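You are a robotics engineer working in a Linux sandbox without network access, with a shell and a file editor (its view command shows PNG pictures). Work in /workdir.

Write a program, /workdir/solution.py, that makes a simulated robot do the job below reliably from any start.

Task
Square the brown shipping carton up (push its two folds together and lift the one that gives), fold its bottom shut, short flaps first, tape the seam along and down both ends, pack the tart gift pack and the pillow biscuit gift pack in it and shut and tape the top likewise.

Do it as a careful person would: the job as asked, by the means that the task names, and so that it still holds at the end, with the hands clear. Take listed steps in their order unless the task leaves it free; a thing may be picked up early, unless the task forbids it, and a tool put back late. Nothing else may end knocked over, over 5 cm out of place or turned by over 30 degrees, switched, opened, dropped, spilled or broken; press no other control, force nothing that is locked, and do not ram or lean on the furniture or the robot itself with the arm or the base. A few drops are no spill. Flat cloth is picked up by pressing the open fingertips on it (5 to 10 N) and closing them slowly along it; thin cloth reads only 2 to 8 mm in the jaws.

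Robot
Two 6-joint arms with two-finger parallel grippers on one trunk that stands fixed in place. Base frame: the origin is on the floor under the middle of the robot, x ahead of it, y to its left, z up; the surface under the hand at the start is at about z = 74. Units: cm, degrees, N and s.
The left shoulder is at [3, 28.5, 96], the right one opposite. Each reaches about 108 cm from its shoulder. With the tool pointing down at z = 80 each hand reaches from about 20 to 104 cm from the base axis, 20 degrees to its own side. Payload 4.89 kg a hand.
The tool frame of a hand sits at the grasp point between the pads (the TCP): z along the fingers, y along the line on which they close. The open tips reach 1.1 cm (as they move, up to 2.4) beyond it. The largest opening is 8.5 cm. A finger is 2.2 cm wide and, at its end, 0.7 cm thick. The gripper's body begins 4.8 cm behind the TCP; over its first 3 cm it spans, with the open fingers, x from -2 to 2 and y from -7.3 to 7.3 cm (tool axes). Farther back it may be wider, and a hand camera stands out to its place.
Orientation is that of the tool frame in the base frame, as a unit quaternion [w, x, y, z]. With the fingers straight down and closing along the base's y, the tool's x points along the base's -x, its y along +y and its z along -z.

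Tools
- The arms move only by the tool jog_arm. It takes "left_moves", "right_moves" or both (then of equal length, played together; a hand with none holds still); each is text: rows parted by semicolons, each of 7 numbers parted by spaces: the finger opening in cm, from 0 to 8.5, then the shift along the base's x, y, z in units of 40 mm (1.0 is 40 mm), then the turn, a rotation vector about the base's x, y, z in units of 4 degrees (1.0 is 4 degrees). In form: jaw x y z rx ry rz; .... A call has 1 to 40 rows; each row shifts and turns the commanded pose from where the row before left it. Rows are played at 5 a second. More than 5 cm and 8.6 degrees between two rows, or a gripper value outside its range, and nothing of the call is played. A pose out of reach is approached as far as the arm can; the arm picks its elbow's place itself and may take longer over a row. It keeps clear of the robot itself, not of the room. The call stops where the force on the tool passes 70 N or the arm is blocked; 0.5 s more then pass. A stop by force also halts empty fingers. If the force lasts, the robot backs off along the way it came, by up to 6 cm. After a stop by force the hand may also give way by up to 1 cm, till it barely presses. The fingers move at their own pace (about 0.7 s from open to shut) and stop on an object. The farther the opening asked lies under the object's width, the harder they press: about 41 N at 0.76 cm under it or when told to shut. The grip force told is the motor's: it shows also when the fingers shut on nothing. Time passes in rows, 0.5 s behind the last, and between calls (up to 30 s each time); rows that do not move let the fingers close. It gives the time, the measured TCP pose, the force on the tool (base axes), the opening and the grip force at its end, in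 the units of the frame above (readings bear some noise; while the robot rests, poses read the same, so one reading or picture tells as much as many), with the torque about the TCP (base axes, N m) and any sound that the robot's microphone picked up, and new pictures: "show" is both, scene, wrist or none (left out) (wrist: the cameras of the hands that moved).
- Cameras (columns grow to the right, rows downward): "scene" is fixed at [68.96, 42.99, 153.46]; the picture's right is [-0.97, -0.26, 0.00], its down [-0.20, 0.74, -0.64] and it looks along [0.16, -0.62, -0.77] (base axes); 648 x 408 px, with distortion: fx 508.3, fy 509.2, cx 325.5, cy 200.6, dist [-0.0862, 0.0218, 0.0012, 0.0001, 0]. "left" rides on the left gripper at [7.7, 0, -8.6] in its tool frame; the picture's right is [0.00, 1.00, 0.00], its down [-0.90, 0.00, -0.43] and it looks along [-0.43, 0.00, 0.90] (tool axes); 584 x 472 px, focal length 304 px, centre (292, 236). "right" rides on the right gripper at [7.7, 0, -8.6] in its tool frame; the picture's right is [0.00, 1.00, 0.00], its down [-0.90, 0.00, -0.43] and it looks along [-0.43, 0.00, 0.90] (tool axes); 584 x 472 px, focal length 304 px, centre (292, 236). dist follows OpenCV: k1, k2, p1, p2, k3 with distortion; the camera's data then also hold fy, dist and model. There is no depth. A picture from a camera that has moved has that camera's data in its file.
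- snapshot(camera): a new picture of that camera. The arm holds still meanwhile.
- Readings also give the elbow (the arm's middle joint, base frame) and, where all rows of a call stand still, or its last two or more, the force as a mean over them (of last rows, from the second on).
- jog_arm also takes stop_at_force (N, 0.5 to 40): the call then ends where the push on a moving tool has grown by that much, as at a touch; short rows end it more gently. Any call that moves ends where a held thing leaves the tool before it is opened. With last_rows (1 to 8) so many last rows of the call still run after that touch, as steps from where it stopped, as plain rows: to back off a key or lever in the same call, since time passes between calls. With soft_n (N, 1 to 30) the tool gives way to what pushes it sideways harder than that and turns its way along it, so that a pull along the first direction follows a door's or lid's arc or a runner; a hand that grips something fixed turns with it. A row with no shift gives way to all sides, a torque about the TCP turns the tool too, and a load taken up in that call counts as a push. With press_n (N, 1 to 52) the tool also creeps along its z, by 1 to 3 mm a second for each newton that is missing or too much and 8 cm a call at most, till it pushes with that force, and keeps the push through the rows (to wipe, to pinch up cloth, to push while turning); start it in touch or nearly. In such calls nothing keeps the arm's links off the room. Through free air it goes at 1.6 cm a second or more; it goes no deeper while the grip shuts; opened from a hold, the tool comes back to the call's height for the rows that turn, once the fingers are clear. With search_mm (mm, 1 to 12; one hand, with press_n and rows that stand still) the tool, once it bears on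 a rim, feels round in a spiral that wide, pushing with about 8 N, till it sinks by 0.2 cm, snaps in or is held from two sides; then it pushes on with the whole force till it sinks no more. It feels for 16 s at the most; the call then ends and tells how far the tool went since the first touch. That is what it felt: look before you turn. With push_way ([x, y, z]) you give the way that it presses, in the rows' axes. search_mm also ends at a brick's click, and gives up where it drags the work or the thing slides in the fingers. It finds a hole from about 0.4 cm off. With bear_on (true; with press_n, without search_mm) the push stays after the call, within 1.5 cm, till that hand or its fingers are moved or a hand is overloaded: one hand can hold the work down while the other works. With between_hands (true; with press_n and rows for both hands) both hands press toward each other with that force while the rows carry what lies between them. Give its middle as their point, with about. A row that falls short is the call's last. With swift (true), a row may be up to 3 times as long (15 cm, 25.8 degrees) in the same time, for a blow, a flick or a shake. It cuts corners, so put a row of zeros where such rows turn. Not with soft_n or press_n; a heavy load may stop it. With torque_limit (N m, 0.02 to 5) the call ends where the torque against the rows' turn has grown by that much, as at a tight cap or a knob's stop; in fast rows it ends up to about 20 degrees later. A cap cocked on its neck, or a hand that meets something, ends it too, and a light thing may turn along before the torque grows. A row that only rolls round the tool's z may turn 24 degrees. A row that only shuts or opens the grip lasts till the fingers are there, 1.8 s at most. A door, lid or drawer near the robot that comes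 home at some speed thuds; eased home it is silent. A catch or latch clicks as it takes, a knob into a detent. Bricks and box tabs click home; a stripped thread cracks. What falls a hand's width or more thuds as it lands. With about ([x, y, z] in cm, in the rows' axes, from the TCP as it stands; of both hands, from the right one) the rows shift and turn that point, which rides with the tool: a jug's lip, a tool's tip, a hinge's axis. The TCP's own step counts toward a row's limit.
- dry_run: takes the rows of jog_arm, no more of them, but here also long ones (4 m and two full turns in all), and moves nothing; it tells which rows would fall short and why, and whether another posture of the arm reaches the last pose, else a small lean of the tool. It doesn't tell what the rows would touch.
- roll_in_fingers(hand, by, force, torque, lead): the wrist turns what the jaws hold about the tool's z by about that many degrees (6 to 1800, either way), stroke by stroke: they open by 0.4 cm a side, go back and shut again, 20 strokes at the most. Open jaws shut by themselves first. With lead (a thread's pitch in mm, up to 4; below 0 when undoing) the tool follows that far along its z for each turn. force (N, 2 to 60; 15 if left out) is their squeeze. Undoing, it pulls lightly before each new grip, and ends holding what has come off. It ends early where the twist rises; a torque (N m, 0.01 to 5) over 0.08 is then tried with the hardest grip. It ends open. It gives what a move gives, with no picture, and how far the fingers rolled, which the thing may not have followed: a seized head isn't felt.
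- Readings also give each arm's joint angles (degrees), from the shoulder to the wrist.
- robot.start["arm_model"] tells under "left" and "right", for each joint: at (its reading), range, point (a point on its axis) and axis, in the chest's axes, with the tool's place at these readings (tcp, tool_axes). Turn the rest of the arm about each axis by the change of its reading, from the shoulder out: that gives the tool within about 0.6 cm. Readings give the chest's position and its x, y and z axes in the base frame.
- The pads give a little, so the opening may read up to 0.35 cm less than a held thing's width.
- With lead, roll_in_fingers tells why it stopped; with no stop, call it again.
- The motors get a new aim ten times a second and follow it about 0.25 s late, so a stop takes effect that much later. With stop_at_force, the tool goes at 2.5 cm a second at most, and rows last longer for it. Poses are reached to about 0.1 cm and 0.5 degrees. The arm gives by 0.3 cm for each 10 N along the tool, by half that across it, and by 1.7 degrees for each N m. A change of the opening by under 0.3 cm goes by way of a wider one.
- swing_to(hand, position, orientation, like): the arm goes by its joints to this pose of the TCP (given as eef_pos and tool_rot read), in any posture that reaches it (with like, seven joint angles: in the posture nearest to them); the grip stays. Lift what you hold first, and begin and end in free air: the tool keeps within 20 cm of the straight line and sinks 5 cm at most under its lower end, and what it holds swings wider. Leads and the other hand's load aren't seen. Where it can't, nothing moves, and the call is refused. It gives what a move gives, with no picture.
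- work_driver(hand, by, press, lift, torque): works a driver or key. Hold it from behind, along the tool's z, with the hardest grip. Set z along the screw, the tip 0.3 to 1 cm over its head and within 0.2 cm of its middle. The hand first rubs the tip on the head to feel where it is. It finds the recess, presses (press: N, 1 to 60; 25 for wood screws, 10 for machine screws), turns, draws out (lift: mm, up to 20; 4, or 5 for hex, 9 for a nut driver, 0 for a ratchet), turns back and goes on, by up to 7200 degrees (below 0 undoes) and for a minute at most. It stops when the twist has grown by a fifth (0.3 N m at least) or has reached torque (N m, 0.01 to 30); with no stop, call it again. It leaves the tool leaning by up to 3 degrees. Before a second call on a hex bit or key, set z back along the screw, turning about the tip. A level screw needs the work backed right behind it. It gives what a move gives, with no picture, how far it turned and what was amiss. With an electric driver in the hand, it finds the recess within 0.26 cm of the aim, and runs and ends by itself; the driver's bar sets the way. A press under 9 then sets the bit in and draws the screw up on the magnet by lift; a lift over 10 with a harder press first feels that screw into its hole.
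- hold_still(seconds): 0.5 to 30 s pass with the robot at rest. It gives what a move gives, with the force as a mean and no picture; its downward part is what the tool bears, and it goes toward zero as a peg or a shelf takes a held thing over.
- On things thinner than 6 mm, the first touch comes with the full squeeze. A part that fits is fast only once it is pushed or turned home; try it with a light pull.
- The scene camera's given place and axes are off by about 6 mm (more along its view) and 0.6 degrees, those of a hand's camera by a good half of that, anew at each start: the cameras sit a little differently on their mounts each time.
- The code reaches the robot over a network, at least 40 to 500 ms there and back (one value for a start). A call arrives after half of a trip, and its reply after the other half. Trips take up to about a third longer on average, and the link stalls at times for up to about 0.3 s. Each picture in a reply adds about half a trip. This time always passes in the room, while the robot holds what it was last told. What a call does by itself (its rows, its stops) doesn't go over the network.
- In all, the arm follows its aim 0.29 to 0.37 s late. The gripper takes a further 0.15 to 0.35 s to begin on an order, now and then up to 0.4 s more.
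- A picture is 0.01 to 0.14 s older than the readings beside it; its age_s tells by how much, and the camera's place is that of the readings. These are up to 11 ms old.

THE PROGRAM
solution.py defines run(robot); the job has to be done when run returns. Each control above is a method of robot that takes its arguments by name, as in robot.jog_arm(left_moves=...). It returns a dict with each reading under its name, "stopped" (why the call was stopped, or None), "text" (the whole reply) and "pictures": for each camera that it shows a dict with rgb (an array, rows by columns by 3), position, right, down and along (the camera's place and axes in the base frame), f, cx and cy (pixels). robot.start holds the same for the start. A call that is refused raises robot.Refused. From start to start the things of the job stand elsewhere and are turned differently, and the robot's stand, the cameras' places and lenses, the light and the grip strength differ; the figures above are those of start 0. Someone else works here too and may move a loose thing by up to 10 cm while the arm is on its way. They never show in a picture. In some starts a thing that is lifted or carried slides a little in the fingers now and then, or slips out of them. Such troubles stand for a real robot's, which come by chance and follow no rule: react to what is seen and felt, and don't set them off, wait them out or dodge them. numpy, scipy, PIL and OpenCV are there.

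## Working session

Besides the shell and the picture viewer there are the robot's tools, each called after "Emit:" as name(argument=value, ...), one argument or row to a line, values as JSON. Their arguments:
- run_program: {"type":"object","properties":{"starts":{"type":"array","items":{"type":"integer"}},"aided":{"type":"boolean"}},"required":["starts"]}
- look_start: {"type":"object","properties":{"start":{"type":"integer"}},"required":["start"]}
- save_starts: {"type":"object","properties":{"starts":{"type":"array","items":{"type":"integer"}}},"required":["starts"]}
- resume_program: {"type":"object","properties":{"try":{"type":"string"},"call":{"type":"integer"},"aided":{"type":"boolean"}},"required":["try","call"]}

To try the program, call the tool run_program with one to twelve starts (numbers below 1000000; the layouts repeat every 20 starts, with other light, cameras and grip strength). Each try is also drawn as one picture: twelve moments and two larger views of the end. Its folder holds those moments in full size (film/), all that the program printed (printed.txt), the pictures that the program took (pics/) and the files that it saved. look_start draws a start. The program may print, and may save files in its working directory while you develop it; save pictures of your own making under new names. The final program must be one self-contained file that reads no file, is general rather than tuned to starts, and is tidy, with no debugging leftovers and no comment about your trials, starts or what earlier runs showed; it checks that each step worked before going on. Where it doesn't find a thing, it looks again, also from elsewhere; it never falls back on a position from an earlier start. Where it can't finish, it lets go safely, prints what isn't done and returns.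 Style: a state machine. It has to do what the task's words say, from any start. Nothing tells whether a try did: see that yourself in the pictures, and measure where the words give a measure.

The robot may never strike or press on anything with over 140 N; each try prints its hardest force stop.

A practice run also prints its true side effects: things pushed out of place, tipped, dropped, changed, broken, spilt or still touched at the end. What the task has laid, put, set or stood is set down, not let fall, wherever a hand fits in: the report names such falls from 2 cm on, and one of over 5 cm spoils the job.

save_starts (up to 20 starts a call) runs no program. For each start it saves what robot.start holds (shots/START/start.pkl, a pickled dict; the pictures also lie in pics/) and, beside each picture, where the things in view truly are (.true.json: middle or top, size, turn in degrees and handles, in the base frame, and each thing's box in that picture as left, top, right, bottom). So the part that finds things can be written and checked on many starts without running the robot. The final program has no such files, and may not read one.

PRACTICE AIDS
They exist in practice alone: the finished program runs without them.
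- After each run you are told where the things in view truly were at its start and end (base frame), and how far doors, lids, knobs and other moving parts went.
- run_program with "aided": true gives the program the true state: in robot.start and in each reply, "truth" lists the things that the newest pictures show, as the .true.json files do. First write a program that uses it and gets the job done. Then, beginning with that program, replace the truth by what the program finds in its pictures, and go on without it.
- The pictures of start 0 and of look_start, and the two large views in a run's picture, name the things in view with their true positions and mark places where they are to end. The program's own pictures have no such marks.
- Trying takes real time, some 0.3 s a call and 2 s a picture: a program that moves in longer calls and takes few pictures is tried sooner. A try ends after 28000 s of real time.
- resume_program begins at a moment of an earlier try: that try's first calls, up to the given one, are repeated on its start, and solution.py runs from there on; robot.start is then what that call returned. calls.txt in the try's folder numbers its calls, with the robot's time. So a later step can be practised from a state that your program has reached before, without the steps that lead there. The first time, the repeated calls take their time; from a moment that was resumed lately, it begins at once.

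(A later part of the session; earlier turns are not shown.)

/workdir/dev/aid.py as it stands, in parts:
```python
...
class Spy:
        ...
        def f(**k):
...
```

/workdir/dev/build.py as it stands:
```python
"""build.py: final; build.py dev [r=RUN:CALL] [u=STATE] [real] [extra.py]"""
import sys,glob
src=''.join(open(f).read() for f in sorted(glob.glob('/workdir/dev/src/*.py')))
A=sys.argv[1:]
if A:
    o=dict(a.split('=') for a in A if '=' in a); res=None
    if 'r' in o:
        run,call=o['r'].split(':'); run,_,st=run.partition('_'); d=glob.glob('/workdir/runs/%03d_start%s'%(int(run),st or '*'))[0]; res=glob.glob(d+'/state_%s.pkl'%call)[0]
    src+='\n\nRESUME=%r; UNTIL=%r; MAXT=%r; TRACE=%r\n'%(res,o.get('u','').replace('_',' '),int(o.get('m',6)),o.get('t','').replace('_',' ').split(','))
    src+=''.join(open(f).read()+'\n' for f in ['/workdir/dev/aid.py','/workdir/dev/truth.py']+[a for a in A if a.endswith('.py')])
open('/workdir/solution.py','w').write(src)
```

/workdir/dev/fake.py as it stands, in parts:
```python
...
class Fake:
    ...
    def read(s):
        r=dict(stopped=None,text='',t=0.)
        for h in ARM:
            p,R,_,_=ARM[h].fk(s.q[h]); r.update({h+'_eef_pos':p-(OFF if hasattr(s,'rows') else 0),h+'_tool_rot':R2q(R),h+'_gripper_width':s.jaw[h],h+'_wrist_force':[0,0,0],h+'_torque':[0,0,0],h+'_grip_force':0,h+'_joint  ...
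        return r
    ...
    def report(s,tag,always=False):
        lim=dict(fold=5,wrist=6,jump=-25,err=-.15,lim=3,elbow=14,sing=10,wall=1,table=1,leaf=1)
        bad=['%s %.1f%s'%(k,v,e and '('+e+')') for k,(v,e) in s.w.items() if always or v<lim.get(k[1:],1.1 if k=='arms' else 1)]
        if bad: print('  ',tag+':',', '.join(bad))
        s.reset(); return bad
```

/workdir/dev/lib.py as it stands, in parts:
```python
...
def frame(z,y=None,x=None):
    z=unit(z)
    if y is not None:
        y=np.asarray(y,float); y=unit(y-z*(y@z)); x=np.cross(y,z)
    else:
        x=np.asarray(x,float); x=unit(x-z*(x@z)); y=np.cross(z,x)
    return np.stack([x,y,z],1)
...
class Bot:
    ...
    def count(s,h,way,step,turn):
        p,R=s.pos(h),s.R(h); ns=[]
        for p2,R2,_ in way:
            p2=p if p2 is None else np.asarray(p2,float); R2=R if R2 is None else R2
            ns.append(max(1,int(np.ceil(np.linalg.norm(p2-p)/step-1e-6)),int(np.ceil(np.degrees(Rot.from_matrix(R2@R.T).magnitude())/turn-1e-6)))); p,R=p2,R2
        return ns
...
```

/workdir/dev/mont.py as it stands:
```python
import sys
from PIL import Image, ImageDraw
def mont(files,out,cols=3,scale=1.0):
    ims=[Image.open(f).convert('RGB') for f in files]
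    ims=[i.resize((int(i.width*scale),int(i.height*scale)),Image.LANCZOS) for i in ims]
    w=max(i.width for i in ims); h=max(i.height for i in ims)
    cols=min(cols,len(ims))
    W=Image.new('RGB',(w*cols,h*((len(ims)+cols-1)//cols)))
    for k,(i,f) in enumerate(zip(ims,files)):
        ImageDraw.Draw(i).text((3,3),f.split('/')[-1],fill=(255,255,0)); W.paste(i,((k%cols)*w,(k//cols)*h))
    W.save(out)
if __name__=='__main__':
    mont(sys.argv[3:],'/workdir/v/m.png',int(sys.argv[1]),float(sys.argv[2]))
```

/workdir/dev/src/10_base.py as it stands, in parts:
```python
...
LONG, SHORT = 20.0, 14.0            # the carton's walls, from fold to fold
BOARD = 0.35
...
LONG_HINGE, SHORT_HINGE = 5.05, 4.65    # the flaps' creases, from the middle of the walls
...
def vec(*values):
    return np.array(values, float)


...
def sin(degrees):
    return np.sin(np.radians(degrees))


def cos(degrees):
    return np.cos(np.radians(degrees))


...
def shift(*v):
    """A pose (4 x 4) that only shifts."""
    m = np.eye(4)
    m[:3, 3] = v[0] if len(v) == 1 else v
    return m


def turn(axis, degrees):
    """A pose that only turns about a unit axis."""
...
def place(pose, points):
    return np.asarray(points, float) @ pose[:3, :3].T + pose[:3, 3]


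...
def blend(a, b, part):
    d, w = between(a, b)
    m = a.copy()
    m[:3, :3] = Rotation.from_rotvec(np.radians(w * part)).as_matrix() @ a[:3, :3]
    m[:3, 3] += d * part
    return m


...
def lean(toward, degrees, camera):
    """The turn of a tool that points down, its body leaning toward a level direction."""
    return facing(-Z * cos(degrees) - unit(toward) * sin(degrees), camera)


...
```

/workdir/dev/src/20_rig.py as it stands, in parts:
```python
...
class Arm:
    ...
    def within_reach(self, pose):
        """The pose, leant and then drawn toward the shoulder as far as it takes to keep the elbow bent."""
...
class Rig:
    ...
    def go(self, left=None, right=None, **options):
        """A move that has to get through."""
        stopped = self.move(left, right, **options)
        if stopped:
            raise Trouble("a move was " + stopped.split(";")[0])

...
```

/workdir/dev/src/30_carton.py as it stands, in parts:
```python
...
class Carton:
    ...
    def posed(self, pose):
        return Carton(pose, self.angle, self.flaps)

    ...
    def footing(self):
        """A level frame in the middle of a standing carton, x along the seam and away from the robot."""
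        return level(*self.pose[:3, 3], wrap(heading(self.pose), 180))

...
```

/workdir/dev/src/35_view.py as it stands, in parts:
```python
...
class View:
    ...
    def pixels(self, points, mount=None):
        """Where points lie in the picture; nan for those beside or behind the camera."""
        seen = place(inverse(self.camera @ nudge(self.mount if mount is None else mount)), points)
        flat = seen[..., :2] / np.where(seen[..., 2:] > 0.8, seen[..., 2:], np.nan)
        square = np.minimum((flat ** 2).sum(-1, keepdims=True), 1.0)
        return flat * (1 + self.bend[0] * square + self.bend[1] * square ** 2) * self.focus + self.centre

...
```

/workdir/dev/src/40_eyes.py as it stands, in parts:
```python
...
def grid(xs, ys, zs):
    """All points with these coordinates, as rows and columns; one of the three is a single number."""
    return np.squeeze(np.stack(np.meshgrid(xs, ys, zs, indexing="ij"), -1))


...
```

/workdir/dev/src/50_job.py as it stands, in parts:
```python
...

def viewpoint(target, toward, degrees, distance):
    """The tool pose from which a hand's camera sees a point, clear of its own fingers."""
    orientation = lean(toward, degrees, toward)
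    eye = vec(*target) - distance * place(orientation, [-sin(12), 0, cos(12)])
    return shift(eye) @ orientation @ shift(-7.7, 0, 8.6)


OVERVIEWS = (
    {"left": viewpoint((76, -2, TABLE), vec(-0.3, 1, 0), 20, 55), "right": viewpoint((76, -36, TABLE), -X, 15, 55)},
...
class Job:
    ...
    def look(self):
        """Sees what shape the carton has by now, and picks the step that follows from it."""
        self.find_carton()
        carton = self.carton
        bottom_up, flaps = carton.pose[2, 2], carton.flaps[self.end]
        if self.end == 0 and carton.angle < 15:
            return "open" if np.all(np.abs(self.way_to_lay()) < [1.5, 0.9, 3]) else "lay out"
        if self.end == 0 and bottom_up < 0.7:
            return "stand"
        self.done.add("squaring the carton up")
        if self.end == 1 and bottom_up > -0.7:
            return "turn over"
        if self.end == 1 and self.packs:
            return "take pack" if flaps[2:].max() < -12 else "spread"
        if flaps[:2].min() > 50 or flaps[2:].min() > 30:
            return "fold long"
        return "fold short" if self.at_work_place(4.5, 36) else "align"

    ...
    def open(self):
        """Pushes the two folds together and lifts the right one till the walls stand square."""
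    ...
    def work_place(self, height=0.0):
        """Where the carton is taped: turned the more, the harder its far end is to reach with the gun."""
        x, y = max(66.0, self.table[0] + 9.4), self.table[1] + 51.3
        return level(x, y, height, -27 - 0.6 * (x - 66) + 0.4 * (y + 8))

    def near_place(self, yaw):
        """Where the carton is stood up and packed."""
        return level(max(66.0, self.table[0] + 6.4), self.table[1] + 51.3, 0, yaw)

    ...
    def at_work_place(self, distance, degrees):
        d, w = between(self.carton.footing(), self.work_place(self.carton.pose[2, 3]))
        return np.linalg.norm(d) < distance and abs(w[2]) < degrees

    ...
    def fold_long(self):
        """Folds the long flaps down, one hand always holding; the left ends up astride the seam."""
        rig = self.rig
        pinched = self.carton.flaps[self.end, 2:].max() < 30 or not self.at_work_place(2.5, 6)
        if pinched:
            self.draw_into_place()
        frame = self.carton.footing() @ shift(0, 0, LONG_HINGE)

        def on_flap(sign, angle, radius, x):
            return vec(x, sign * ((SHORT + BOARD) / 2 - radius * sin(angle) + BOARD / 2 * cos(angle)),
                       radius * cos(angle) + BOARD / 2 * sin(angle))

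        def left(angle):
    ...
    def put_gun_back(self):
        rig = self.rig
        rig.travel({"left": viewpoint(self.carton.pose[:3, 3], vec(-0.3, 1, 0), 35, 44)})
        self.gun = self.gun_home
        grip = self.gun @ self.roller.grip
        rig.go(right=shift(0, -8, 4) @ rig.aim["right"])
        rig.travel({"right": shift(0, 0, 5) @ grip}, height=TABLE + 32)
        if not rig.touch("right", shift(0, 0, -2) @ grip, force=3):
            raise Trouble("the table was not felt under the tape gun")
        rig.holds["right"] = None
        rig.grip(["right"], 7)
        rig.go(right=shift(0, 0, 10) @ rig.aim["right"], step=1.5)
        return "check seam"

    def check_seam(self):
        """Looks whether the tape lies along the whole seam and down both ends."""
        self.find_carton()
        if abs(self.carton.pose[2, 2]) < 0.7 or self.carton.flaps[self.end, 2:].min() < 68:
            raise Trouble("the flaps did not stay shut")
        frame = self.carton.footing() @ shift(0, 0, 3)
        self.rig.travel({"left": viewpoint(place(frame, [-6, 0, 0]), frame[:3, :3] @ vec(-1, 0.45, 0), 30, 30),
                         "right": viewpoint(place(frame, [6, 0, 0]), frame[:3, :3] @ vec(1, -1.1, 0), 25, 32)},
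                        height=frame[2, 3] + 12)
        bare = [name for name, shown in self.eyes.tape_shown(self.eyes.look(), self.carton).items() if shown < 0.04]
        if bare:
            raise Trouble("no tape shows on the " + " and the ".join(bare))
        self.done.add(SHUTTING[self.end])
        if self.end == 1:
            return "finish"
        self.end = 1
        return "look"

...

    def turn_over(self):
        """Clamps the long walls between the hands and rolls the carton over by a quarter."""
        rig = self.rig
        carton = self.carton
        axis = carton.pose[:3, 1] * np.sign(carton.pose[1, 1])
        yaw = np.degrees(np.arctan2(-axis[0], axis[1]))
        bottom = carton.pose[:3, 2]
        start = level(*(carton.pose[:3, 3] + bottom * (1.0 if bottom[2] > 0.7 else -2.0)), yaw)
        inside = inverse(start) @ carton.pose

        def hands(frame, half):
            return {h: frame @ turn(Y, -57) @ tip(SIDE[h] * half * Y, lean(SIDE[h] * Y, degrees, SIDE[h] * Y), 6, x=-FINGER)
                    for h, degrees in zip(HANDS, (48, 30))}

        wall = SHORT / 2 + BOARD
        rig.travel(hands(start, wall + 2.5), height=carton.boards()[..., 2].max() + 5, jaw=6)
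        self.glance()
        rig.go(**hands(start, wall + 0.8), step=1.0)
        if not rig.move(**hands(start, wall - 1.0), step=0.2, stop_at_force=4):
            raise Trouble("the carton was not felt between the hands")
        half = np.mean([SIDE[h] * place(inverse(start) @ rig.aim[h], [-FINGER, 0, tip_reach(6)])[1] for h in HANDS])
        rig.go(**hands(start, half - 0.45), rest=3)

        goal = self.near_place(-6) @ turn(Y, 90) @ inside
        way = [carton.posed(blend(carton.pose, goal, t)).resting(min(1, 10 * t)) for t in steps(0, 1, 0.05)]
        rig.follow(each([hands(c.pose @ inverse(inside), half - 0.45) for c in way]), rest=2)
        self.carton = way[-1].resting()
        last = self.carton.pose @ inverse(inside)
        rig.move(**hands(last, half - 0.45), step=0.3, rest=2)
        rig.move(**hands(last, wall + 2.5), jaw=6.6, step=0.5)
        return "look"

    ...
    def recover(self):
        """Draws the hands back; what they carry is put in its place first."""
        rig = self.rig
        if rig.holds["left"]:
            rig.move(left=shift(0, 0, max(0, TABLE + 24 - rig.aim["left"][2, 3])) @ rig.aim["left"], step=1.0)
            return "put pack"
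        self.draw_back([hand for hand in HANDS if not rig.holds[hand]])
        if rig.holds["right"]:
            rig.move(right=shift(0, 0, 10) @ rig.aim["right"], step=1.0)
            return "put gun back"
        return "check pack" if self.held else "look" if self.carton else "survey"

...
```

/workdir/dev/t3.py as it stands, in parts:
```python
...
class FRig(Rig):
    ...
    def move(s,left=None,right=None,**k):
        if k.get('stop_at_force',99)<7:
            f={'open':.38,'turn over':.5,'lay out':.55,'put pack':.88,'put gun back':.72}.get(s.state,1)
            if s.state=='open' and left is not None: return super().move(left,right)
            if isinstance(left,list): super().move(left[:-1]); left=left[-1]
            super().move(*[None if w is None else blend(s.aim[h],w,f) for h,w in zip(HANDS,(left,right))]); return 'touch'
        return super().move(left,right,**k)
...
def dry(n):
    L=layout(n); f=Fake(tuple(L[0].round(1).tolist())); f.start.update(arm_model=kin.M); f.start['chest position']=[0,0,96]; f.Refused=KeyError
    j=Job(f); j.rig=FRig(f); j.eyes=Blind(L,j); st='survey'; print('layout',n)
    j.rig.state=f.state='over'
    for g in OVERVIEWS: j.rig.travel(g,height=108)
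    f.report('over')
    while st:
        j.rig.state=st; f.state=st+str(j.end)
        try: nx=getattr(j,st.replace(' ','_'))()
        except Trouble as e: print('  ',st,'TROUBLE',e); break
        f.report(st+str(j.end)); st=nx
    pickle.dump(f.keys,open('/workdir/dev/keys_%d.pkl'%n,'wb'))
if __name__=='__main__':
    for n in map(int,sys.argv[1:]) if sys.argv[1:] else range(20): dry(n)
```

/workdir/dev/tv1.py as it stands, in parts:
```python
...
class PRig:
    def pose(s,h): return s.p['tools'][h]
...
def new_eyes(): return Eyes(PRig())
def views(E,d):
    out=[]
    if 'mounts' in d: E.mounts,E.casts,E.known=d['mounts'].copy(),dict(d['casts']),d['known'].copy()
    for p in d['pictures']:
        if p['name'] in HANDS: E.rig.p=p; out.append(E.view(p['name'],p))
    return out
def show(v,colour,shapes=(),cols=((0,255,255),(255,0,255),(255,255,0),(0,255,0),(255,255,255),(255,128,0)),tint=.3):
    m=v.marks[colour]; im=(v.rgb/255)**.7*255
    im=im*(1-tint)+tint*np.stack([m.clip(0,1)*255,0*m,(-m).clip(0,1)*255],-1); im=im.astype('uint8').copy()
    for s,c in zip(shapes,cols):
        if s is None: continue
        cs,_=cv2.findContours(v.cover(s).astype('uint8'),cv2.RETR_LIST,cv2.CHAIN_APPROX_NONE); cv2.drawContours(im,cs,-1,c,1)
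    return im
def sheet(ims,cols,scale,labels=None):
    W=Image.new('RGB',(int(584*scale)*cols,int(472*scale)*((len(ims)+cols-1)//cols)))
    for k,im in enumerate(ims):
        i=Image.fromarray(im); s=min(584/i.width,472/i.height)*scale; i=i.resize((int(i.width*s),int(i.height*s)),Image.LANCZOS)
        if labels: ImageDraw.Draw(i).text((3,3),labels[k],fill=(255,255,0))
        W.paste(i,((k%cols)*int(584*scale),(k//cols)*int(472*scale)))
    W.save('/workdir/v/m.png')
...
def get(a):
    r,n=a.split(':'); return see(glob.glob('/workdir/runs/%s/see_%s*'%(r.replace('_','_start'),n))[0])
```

```bash
cd /workdir/runs; for s in 60 61 62 63; do echo "--- $s"; grep -v -E "^roll|^==|out of reach, appr|^#[0-9]+  t=" 034_start$s/log.txt | cut -c1-170 | awk '/^\?/ || /tape_shown/ || !/^#/' | head -22; done; grep -E "^#" 034_start60/log.txt | head -40 | cut -c1-200
```

```text
--- 60
  !127  heard: snap
#140 tape_shown {'far end': 0.01, 'near end': 0.44, 'seam': 0.79} sup []  0s
check seam: no tape shows on the far end
  !193  heard: snap
#207 tape_shown {'far end': 0.0, 'near end': 0.49, 'seam': 0.8} sup []  0s
check seam: no tape shows on the far end
  !263  heard: snap
#276 tape_shown {'far end': 0.01, 'near end': 0.53, 'seam': 0.78} sup []  0s
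check seam: no tape shows on the far end
fold long: a move was out of reach
fold long: a move was out of reach
fold long: a move was out of reach
^^^^^^
  File "solution.py", line 309, in follow
    raise Trouble("a move was " + stopped.split(";")[0])
<run_path>.Trouble: a move was out of reach

--- 61
  !122  heard: snap
#135 tape_shown {'far end': 0.01, 'near end': 0.5, 'seam': 0.78} sup []  0s
check seam: no tape shows on the far end
  !188  heard: snap
#202 tape_shown {'far end': 0.0, 'near end': 0.53, 'seam': 0.78} sup []  0s
check seam: no tape shows on the far end
  !253  heard: snap
#267 tape_shown {'far end': 0.0, 'near end': 0.5, 'seam': 0.81} sup []  0s
check seam: no tape shows on the far end
fold long: a move was out of reach
fold long: a move was out of reach
  !294 stopped in row 2 (left hand): the force on the tool passed its limit at 352 N (the readings are from after the 
look: a move was stopped in row 2 (left hand): the force on the tool passed its limit at 352 N (the readings are from after the stop)
  !298 stopped in row 5 (left hand): the force on the tool passed its limit at 224 N (the readings are from after the 
^^^^^^
  File "solution.py", line 309, in follow
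    raise Trouble("a move was " + stopped.split(";")[0])
<run_path>.Trouble: a move was out of reach

--- 62
  !121  heard: snap
#134 tape_shown {'far end': 0.0, 'near end': 0.49, 'seam': 0.75} sup []  0s
check seam: no tape shows on the far end
  !188  heard: snap
#201 tape_shown {'far end': 0.03, 'near end': 0.53, 'seam': 0.76} sup []  0s
check seam: no tape shows on the far end
  !255  heard: snap
#268 tape_shown {'far end': 0.01, 'near end': 0.48, 'seam': 0.77} sup []  0s
check seam: no tape shows on the far end
fold long: a move was out of reach
  !283 stopped in row 1 (left hand): the force on the tool passed its limit at 206 N (the readings are from after the 
look: a move was stopped in row 1 (left hand): the force on the tool passed its limit at 206 N (the readings are from after the stop)
  !285 stopped in row 1 (left hand): the force on the tool passed its limit at 198 N (the readings are from after the 
  !287 stopped in row 3 (left hand): the force on the tool passed its limit at 114 N (the readings are from after the 
fold long: a move was stopped in row 1 (left hand): the force on the tool passed its limit at 70 N (the readings are from after the stop)
^^^^^^
  File "solution.py", line 309, in follow
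    raise Trouble("a move was " + stopped.split(";")[0])
<run_path>.Trouble: a move was out of reach

--- 63
  !126  heard: snap
#139 tape_shown {'far end': 0.02, 'near end': 0.6, 'seam': 0.82} sup []  0s
check seam: no tape shows on the far end
  !193  heard: snap
#206 tape_shown {'far end': 0.02, 'near end': 0.57, 'seam': 0.8} sup []  0s
check seam: no tape shows on the far end
  !260  heard: snap
#274 tape_shown {'far end': 0.01, 'near end': 0.58, 'seam': 0.81} sup []  0s
check seam: no tape shows on the far end
tape far end: a move was out of reach
put gun back: a move was out of reach
put gun back: a move was out of reach
^^^^^^^^^^
  File "solution.py", line 286, in go
    raise Trouble("a move was " + stopped.split(";")[0])
<run_path>.Trouble: a move was out of reach

#3 table [ 62.6 -68.2  74. ] y0.1 sup [0.88]  0s
#3 leaflet [106.3 -19.5  74. ] y-7.9 sup [0.97]  0s
#3 gun [ 93.4 -54.1  76.9] y1.9 sup [0.83]  3s
#3 carton K[ 85.4 -22.   74.6] y-124 z0.00 a2 [[0, 0, 0, 0], [0, 0, 0, 0]] sup [0.12 0.98]  3s
#3 pack tart[71.3  0.9 75.9] y-7.5 w5.6 sup [0.96 0.75] err [-0.2  0.6  0. ] 2s
#3 pack pillow[93.8  1.4 75.9] y-11.9 w5.6 sup [0.85 0.69] err [0.1 0.6 0. ] 2s
#6 carton K[ 85.6 -22.   74.6] y-124 z0.00 a2 [[0, 0, 0, 0], [0, 0, 0, 0]] sup [0.97] err [ 0.3  0.3 -0. ] 0.4 a0 f-0 1s
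#9 fit_carton K[ 85.3 -22.3  74.6] y-123 z0.00 a2 [[0, 0, 0, 0], [0, 0, 0, 0]] sup [0.97] err [-0.  0. -0.] 0.8 a0 f-0 1s
#18 carton K[ 69.1 -23.3  74.6] y-92 z0.00 a2 [[0, 0, 0, 0], [0, 0, 0, 0]] sup [0.99] err [ 0.2  0.3 -0.1] 0.3 a0 f-0 1s
#22 fit_carton K[ 68.9 -23.7  74.6] y-92 z0.00 a2 [[0, 0, 0, 0], [0, 0, 0, 0]] sup [0.93] err [-0.  -0.1 -0. ] 0.1 a0 f-0 1s
#35 carton K[ 71.3 -21.3  79.2] y-92 z0.00 a44 [[2, 1, 2, -1], [1, 2, 1, -1]] sup [0.91] err [ 0.2  0.4 -0. ] 0.3 a-0 f2 1s
#38 fit_carton K[ 71.2 -21.7  79.2] y-92 z0.00 a44 [[-1, 1, 3, -2], [-1, 0, 1, -2]] sup [0.89] err [ 0.1 -0.1 -0. ] 0.3 a-0 f3 1s
#57 carton K[ 70.1 -16.   86.2] y-27 z1.00 a88 [[4, 10, 3, 1], [0, 1, 1, 0]] sup [0.87] err [0.2 0.3 0.1] 0.1 a-0 f4 1s
#60 fit_carton K[ 69.7 -16.2  86.2] y-27 z1.00 a89 [[4, 10, 0, 1], [-1, 1, 2, 2]] sup [0.96] err [-0.2  0.1  0.1] 0.8 a1 f4 1s
#68 carton K[ 70.3 -16.1  86.2] y-25 z1.00 a91 [[85, 85, 1, -1], [0, 0, 1, 0]] sup [0.9] err [0.3 0.3 0.1] 0.1 a0 f-2 1s
#70 fit_carton K[ 70.1 -16.2  86.2] y-25 z1.00 a91 [[83, 85, 0, 1], [0, 0, 1, 0]] sup [0.86] err [0.1 0.3 0.1] 0.1 a-0 f-4 0s
#75 carton K[ 71.8 -16.5  86.2] y-34 z1.00 a88 [[80, 81, -1, 0], [2, 1, 1, -1]] sup [0.96 0.96] err [0.2 0.1 0. ] 0.2 a0 f-7 1s
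#83 carton K[ 72.2 -16.2  86.2] y-32 z1.00 a87 [[87, 90, 89, 89], [2, 3, 2, 0]] sup [0.97] err [0.2 0.2 0.1] 0.5 a-0 f3 1s
#85 gun [ 93.7 -54.3  76.9] y1.6 sup [0.82] err [ 0.3 -0.3  0. ] 0s
#87 gun [ 93.7 -54.   76.9] y2.6 sup [0.66] err [ 0.3 -0.2  0. ] 0s
#93 held_gun [ 76.  -17.6  95.2] y63.6 sup [] err [ 0.  -0.1  0.2] 0s
#95 held_gun [ 75.8 -18.2  94.6] y-29.8 sup [] err [ 0.1 -0.   0.1] 0s
#137 carton K[ 72.6 -16.3  86.2] y-31 z1.00 a88 [[86, 90, 85, 87], [1, 2, 1, 2]] sup [0.9] err [0.2 0.  0.1] 0.1 a0 f-5 1s
#140 tape_shown {'far end': 0.01, 'near end': 0.44, 'seam': 0.79} sup []  0s
#140  t=380 L p[ 62.3  -5.8 107.8] F[ 0.  -0.6  0.4] T[0.03 0.02 0.02] w8.51 R p[ 79.4 -27.9 110.2] F[-0.5  0.   0.9] T[0.   0.   0.04] w8.50
#146 carton K[ 72.6 -16.3  86.2] y-31 z1.00 a88 [[85, 89, 85, 86], [1, 2, 1, 2]] sup [0.9] err [0.2 0.  0.1] 0.0 a0 f-6 1s
#154 carton K[ 72.5 -16.3  86.2] y-31 z1.00 a88 [[87, 90, 88, 89], [1, 3, 1, 2]] sup [0.94] err [0.1 0.2 0.1] 0.3 a0 f3 1s
#156 gun [ 93.3 -56.9  76.9] y-8.1 sup [0.8] err [ 0.3 -0.3  0. ] 0s
#158 gun [ 93.  -56.8  76.9] y-8.3 sup [0.67] err [ 0.1 -0.1  0. ] 0s
#164 held_gun [ 76.  -18.   95.2] y80.0 sup [] err [ 0.  -0.1  0.1] 0s
#204 carton K[ 72.8 -16.4  86.2] y-29 z1.00 a88 [[87, 90, 85, 87], [1, 3, 1, 1]] sup [0.88] err [0.2 0.  0.1] 0.3 a0 f-5 0s
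#207 tape_shown {'far end': 0.0, 'near end': 0.49, 'seam': 0.8} sup []  0s
#207  t=552 L p[ 62.1  -6.1 107.9] F[-0.6 -0.3  0. ] T[0.   0.   0.02] w8.54 R p[ 80.1 -27.8 110. ] F[0.6 0.2 0.3] T[ 0.01 -0.01  0.01] w8.51
#213 carton K[ 72.8 -16.4  86.2] y-29 z1.00 a88 [[88, 90, 85, 86], [1, 3, 1, 1]] sup [0.89] err [0.2 0.1 0.1] 0.3 a1 f-5 1s
#221 carton K[ 72.8 -16.3  86.2] y-29 z1.00 a88 [[88, 90, 89, 89], [2, 3, 0, 1]] sup [0.94] err [0.1 0.1 0.1] 0.2 a0 f3 0s
#223 gun [ 93.  -57.1  76.9] y-7.8 sup [0.8] err [ 0.2 -0.3  0. ] 0s
#225 gun [ 92.8 -57.   76.9] y-8.1 sup [0.65] err [-0.1 -0.2  0. ] 0s
#231 held_gun [ 76.5 -18.1  94.8] y57.1 sup [] err [ 0.1 -0.   0.1] 0s
#273 carton K[ 73.4 -16.5  86.2] y-27 z1.00 a88 [[88, 90, 85, 87], [1, 3, 1, 1]] sup [0.89] err [ 0.2 -0.   0.1] 0.2 a1 f-5 0s
#276 tape_shown {'far end': 0.01, 'near end': 0.53, 'seam': 0.78} sup []  0s
```

```bash
cd /workdir/dev; export OMP_NUM_THREADS=1; cat > tv7.py <<'E'
from tv1 import *
ims=[];L=[]
for a in sys.argv[1:]:
    d=get(a); E=new_eyes(); V=views(E,d); c=d['asks'][0][1][0]
    for v in V:
        im=show(v,'tape',[],tint=0); fr=c.footing()@shift(0,0,LONG_HINGE+BOARD/2)
        for sx in(1,-1):
          if (sx>0)==(v.hand=='right'):
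            for p in v.pixels(place(fr,grid(sx*10.35,[-5,-4,-.7,.7,4,5],[-1.5,-2.5,-3.5]))).reshape(-1,2): cv2.circle(im,tuple(p.astype(int)),0,(0,255,255))
        p=v.pixels(c.pose[:3,3][None])[0].astype(int); ims.append(im[max(0,p[1]-142):p[1]+142,max(0,p[0]-175):p[0]+175]); L.append(a)
sheet(ims,4,.8,L)
E
python3 tv7.py 034_60:140 034_61:135 034_62:134 034_63:139
```

```text
(no output)
```

View /workdir/v/m.png

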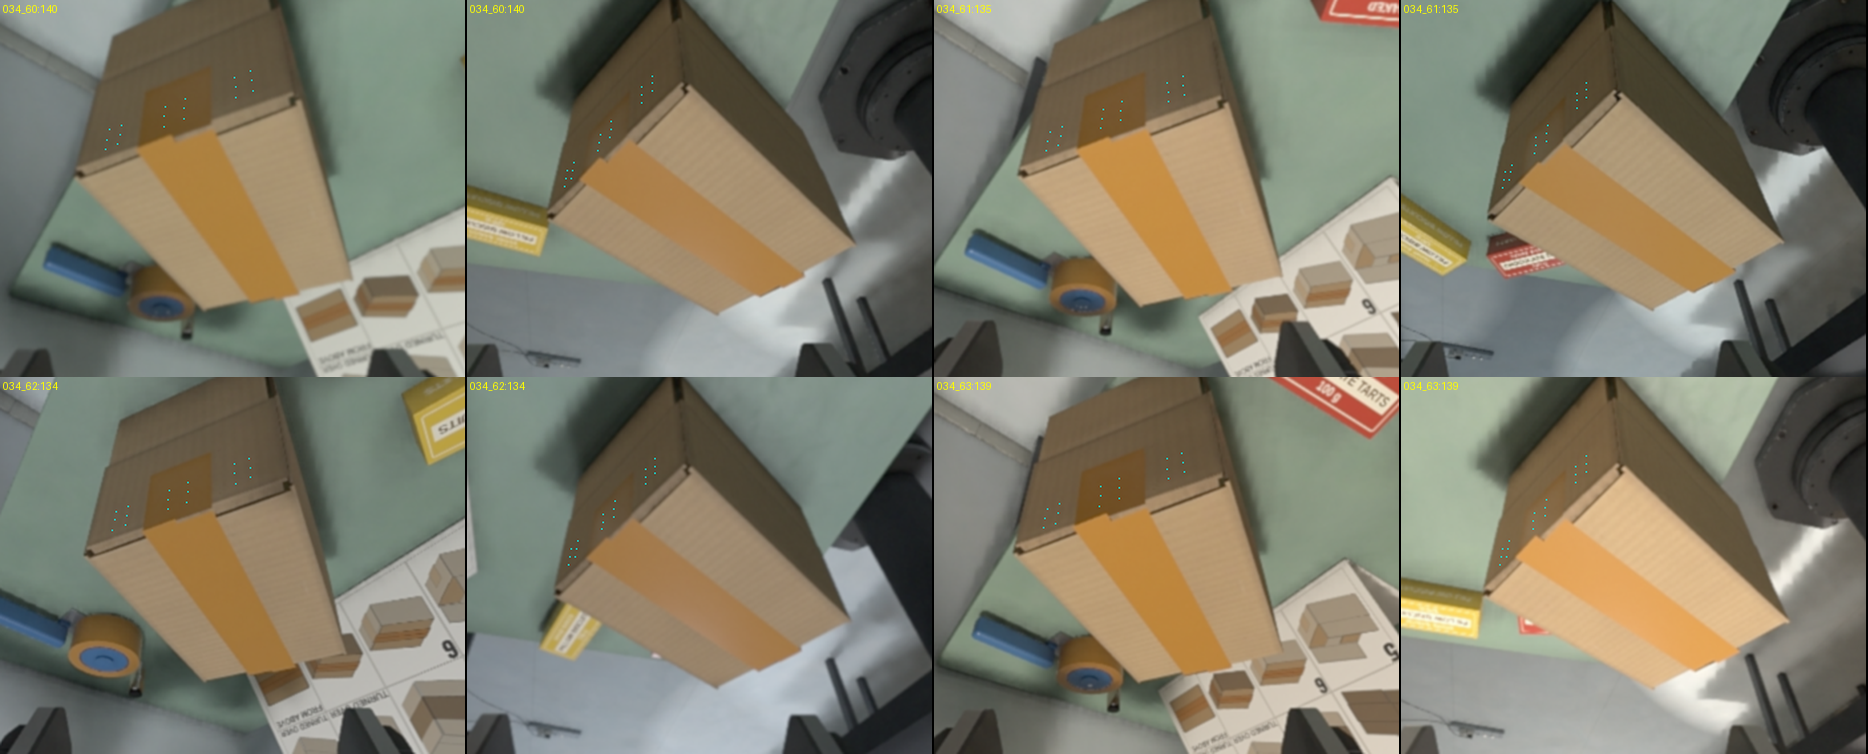

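```bash
cd /workdir; ls runs/034_start61/trouble*.png runs/034_start62/trouble*.png; python3 dev/mont.py 2 1.0 runs/034_start61/trouble290.png runs/034_start61/trouble295.png 2>&1 | tail -1; grep -E "^#(289|294)" runs/034_start61/log.txt | cut -c1-200
```

```text
runs/034_start61/trouble136.png
runs/034_start61/trouble203.png
runs/034_start61/trouble268.png
runs/034_start61/trouble279.png
runs/034_start61/trouble290.png
runs/034_start61/trouble295.png
runs/034_start61/trouble307.png
runs/034_start62/trouble135.png
runs/034_start62/trouble202.png
runs/034_start62/trouble269.png
runs/034_start62/trouble280.png
runs/034_start62/trouble284.png
runs/034_start62/trouble295.png
runs/034_start62/trouble307.png
#289  t=762 L p[53.6 -5.4 99.8] F[-0.4  0.   0.1] T[ 0.03 -0.02  0.02] w4.64 R p[ 55.5 -24.9 115.3] F[-0.6 -0.3  0. ] T[-0.04  0.01  0.01] w8.51
#294  t=770 L p[59.7 -5.5 92.8] F[-0.6 -1.2 -9. ] T[ 0.6  -0.44  0.03] w8.21 R p[ 55.1 -24.8 115.9] F[-2.9  0.4  5.6] T[-0.25 -0.06 -0.15] w8.51
```

View /workdir/v/m.png

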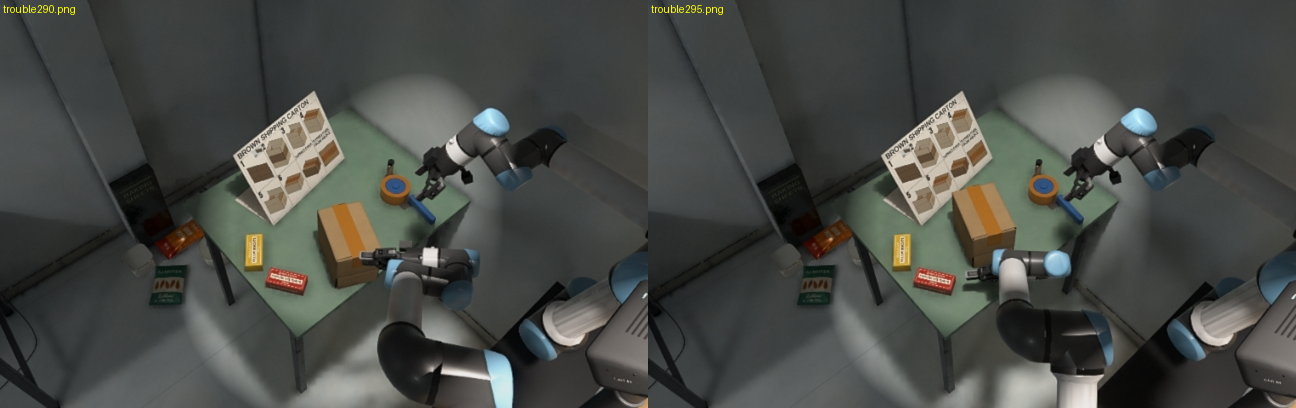

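```bash
cd /workdir/dev; cat > ed.py <<'E'
class Ed:
    def __init__(s,f): s.f='/workdir/dev/src/'+f; s.s=open(s.f).read()
    def rep(s,a,b,n=1):
        assert s.s.count(a)==n,(a,s.s.count(a)); s.s=s.s.replace(a,b); s.save(); return s
    def sect(s,a,b,new):
        i=s.s.index(a); j=s.s.index(b,i) if b else len(s.s); s.s=s.s[:i]+new+s.s[j:]; s.save(); return s
    def save(s): open(s.f,'w').write(s.s)
E
python3 - <<'E'
from ed import Ed
e=Ed('50_job.py')
e.sect('def viewpoint','OVERVIEWS','''def viewpoint(target, toward, degrees, distance, aside=12):
    """The tool pose from which a hand's camera sees a point, some degrees aside of its own fingers."""
    orientation = lean(toward, degrees, toward)
    eye = vec(*target) - distance * place(orientation, [-sin(aside), 0, cos(aside)])
    return shift(eye) @ orientation @ shift(-7.7, 0, 8.6)


''')
e.rep('viewpoint(place(frame, [6, 0, 0]), frame[:3, :3] @ vec(1, -1.1, 0), 25, 32)','viewpoint(place(frame, [LONG / 2, 0, 0]), frame[:3, :3] @ vec(1, -0.6, 0), 8, 24, aside=44)')
e.rep('''        if flaps[:2].min() > 50 or flaps[2:].min() > 30:
            return "fold long"
''','''        if flaps[2:].max() > 30:
            return "fold long" if self.at_work_place(1.5, 3) else "move over"
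        if flaps[:2].min() > 50:
            return "fold long"
''')
e.rep('''        pinched = self.carton.flaps[self.end, 2:].max() < 30 or not self.at_work_place(2.5, 6)
''','''        pinched = self.carton.flaps[self.end, 2:].max() <= 30
''')
e.rep('''        rig.go(right=shift(0, -8, 4) @ rig.aim["right"])
''','''        rig.move(right=rig.arms["right"].within_reach(shift(0, -8, 4) @ rig.aim["right"]))
''')
e.rep('''rig.move(right=shift(0, 0, 10) @ rig.aim["right"], step=1.0)''','''rig.move(right=rig.arms["right"].within_reach(shift(0, 0, 10) @ rig.aim["right"]), step=1.0)''')
e.sect('    def turn_over(self):','        axis = carton.pose','''    def turn_over(self):
        """Rolls the carton over by a quarter."""
        return self.carry_clamped(self.near_place(-6) @ turn(Y, 90))

    def move_over(self):
        """Brings a carton whose long flaps are folded already back to the work place."""
        return self.carry_clamped(self.work_place())

    def carry_clamped(self, goal):
        """Clamps the long walls between the hands and carries the carton's level frame to a goal."""
        rig, carton = self.rig, self.carton
''')
e.rep('''        goal = self.near_place(-6) @ turn(Y, 90) @ inside
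        way = [carton.posed(blend(carton.pose, goal, t))''','''        way = [carton.posed(blend(carton.pose, goal @ inside, t))''')
E
python3 - <<'E'
s=open('/workdir/dev/t3.py').read()
s=s.replace("'turn over':.5,","'turn over':.5,'move over':.5,").replace("""        f.report(st+str(j.end)); st=nx""","""        f.report(st+str(j.end))
        if st=='put gun back' and '-m' in sys.argv and j.end not in done:
            done.add(j.end); j.carton=j.carton.posed(shift(2,2,0)@j.carton.pose); nx='look'
        st=nx""").replace("st='survey';","st='survey'; done=set();").replace("map(int,sys.argv[1:]) if","[int(a) for a in sys.argv[1:] if a[0]!='-'] if")
open('/workdir/dev/t3.py','w').write(s)
E
export OMP_NUM_THREADS=1; (python3 t3.py -m 10 11 3 > /tmp/a.txt 2>&1 &  python3 t3.py -m 0 19 2 > /tmp/b.txt 2>&1; wait); cat /tmp/a.txt /tmp/b.txt | cut -c1-200
```

```text
layout 10
layout 11
   stand0: Rtable 0.7
   take pack1: Lleaf -2.1
layout 3
layout 0
layout 19
   stand0: Rtable 0.8
   take pack1: Lleaf 0.5
layout 2
   stand0: Rtable 0.7
```

```bash
cd /workdir/dev; python3 build.py dev m=4; cat > lg.sh <<'E'
#!/bin/bash
# lg.sh RUN : short log of each start
for d in /workdir/runs/$1_start*; do echo "--- ${d##*/}"; grep -v -E "^roll|^==|^#[0-9]+  t=" $d/log.txt | awk '/^\?/ || /tape_shown|in_carton/ || !/^#/' | cut -c1-${2:-150} | head -${3:-25}; done
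E
chmod +x lg.sh
```

```text
(no output)
```

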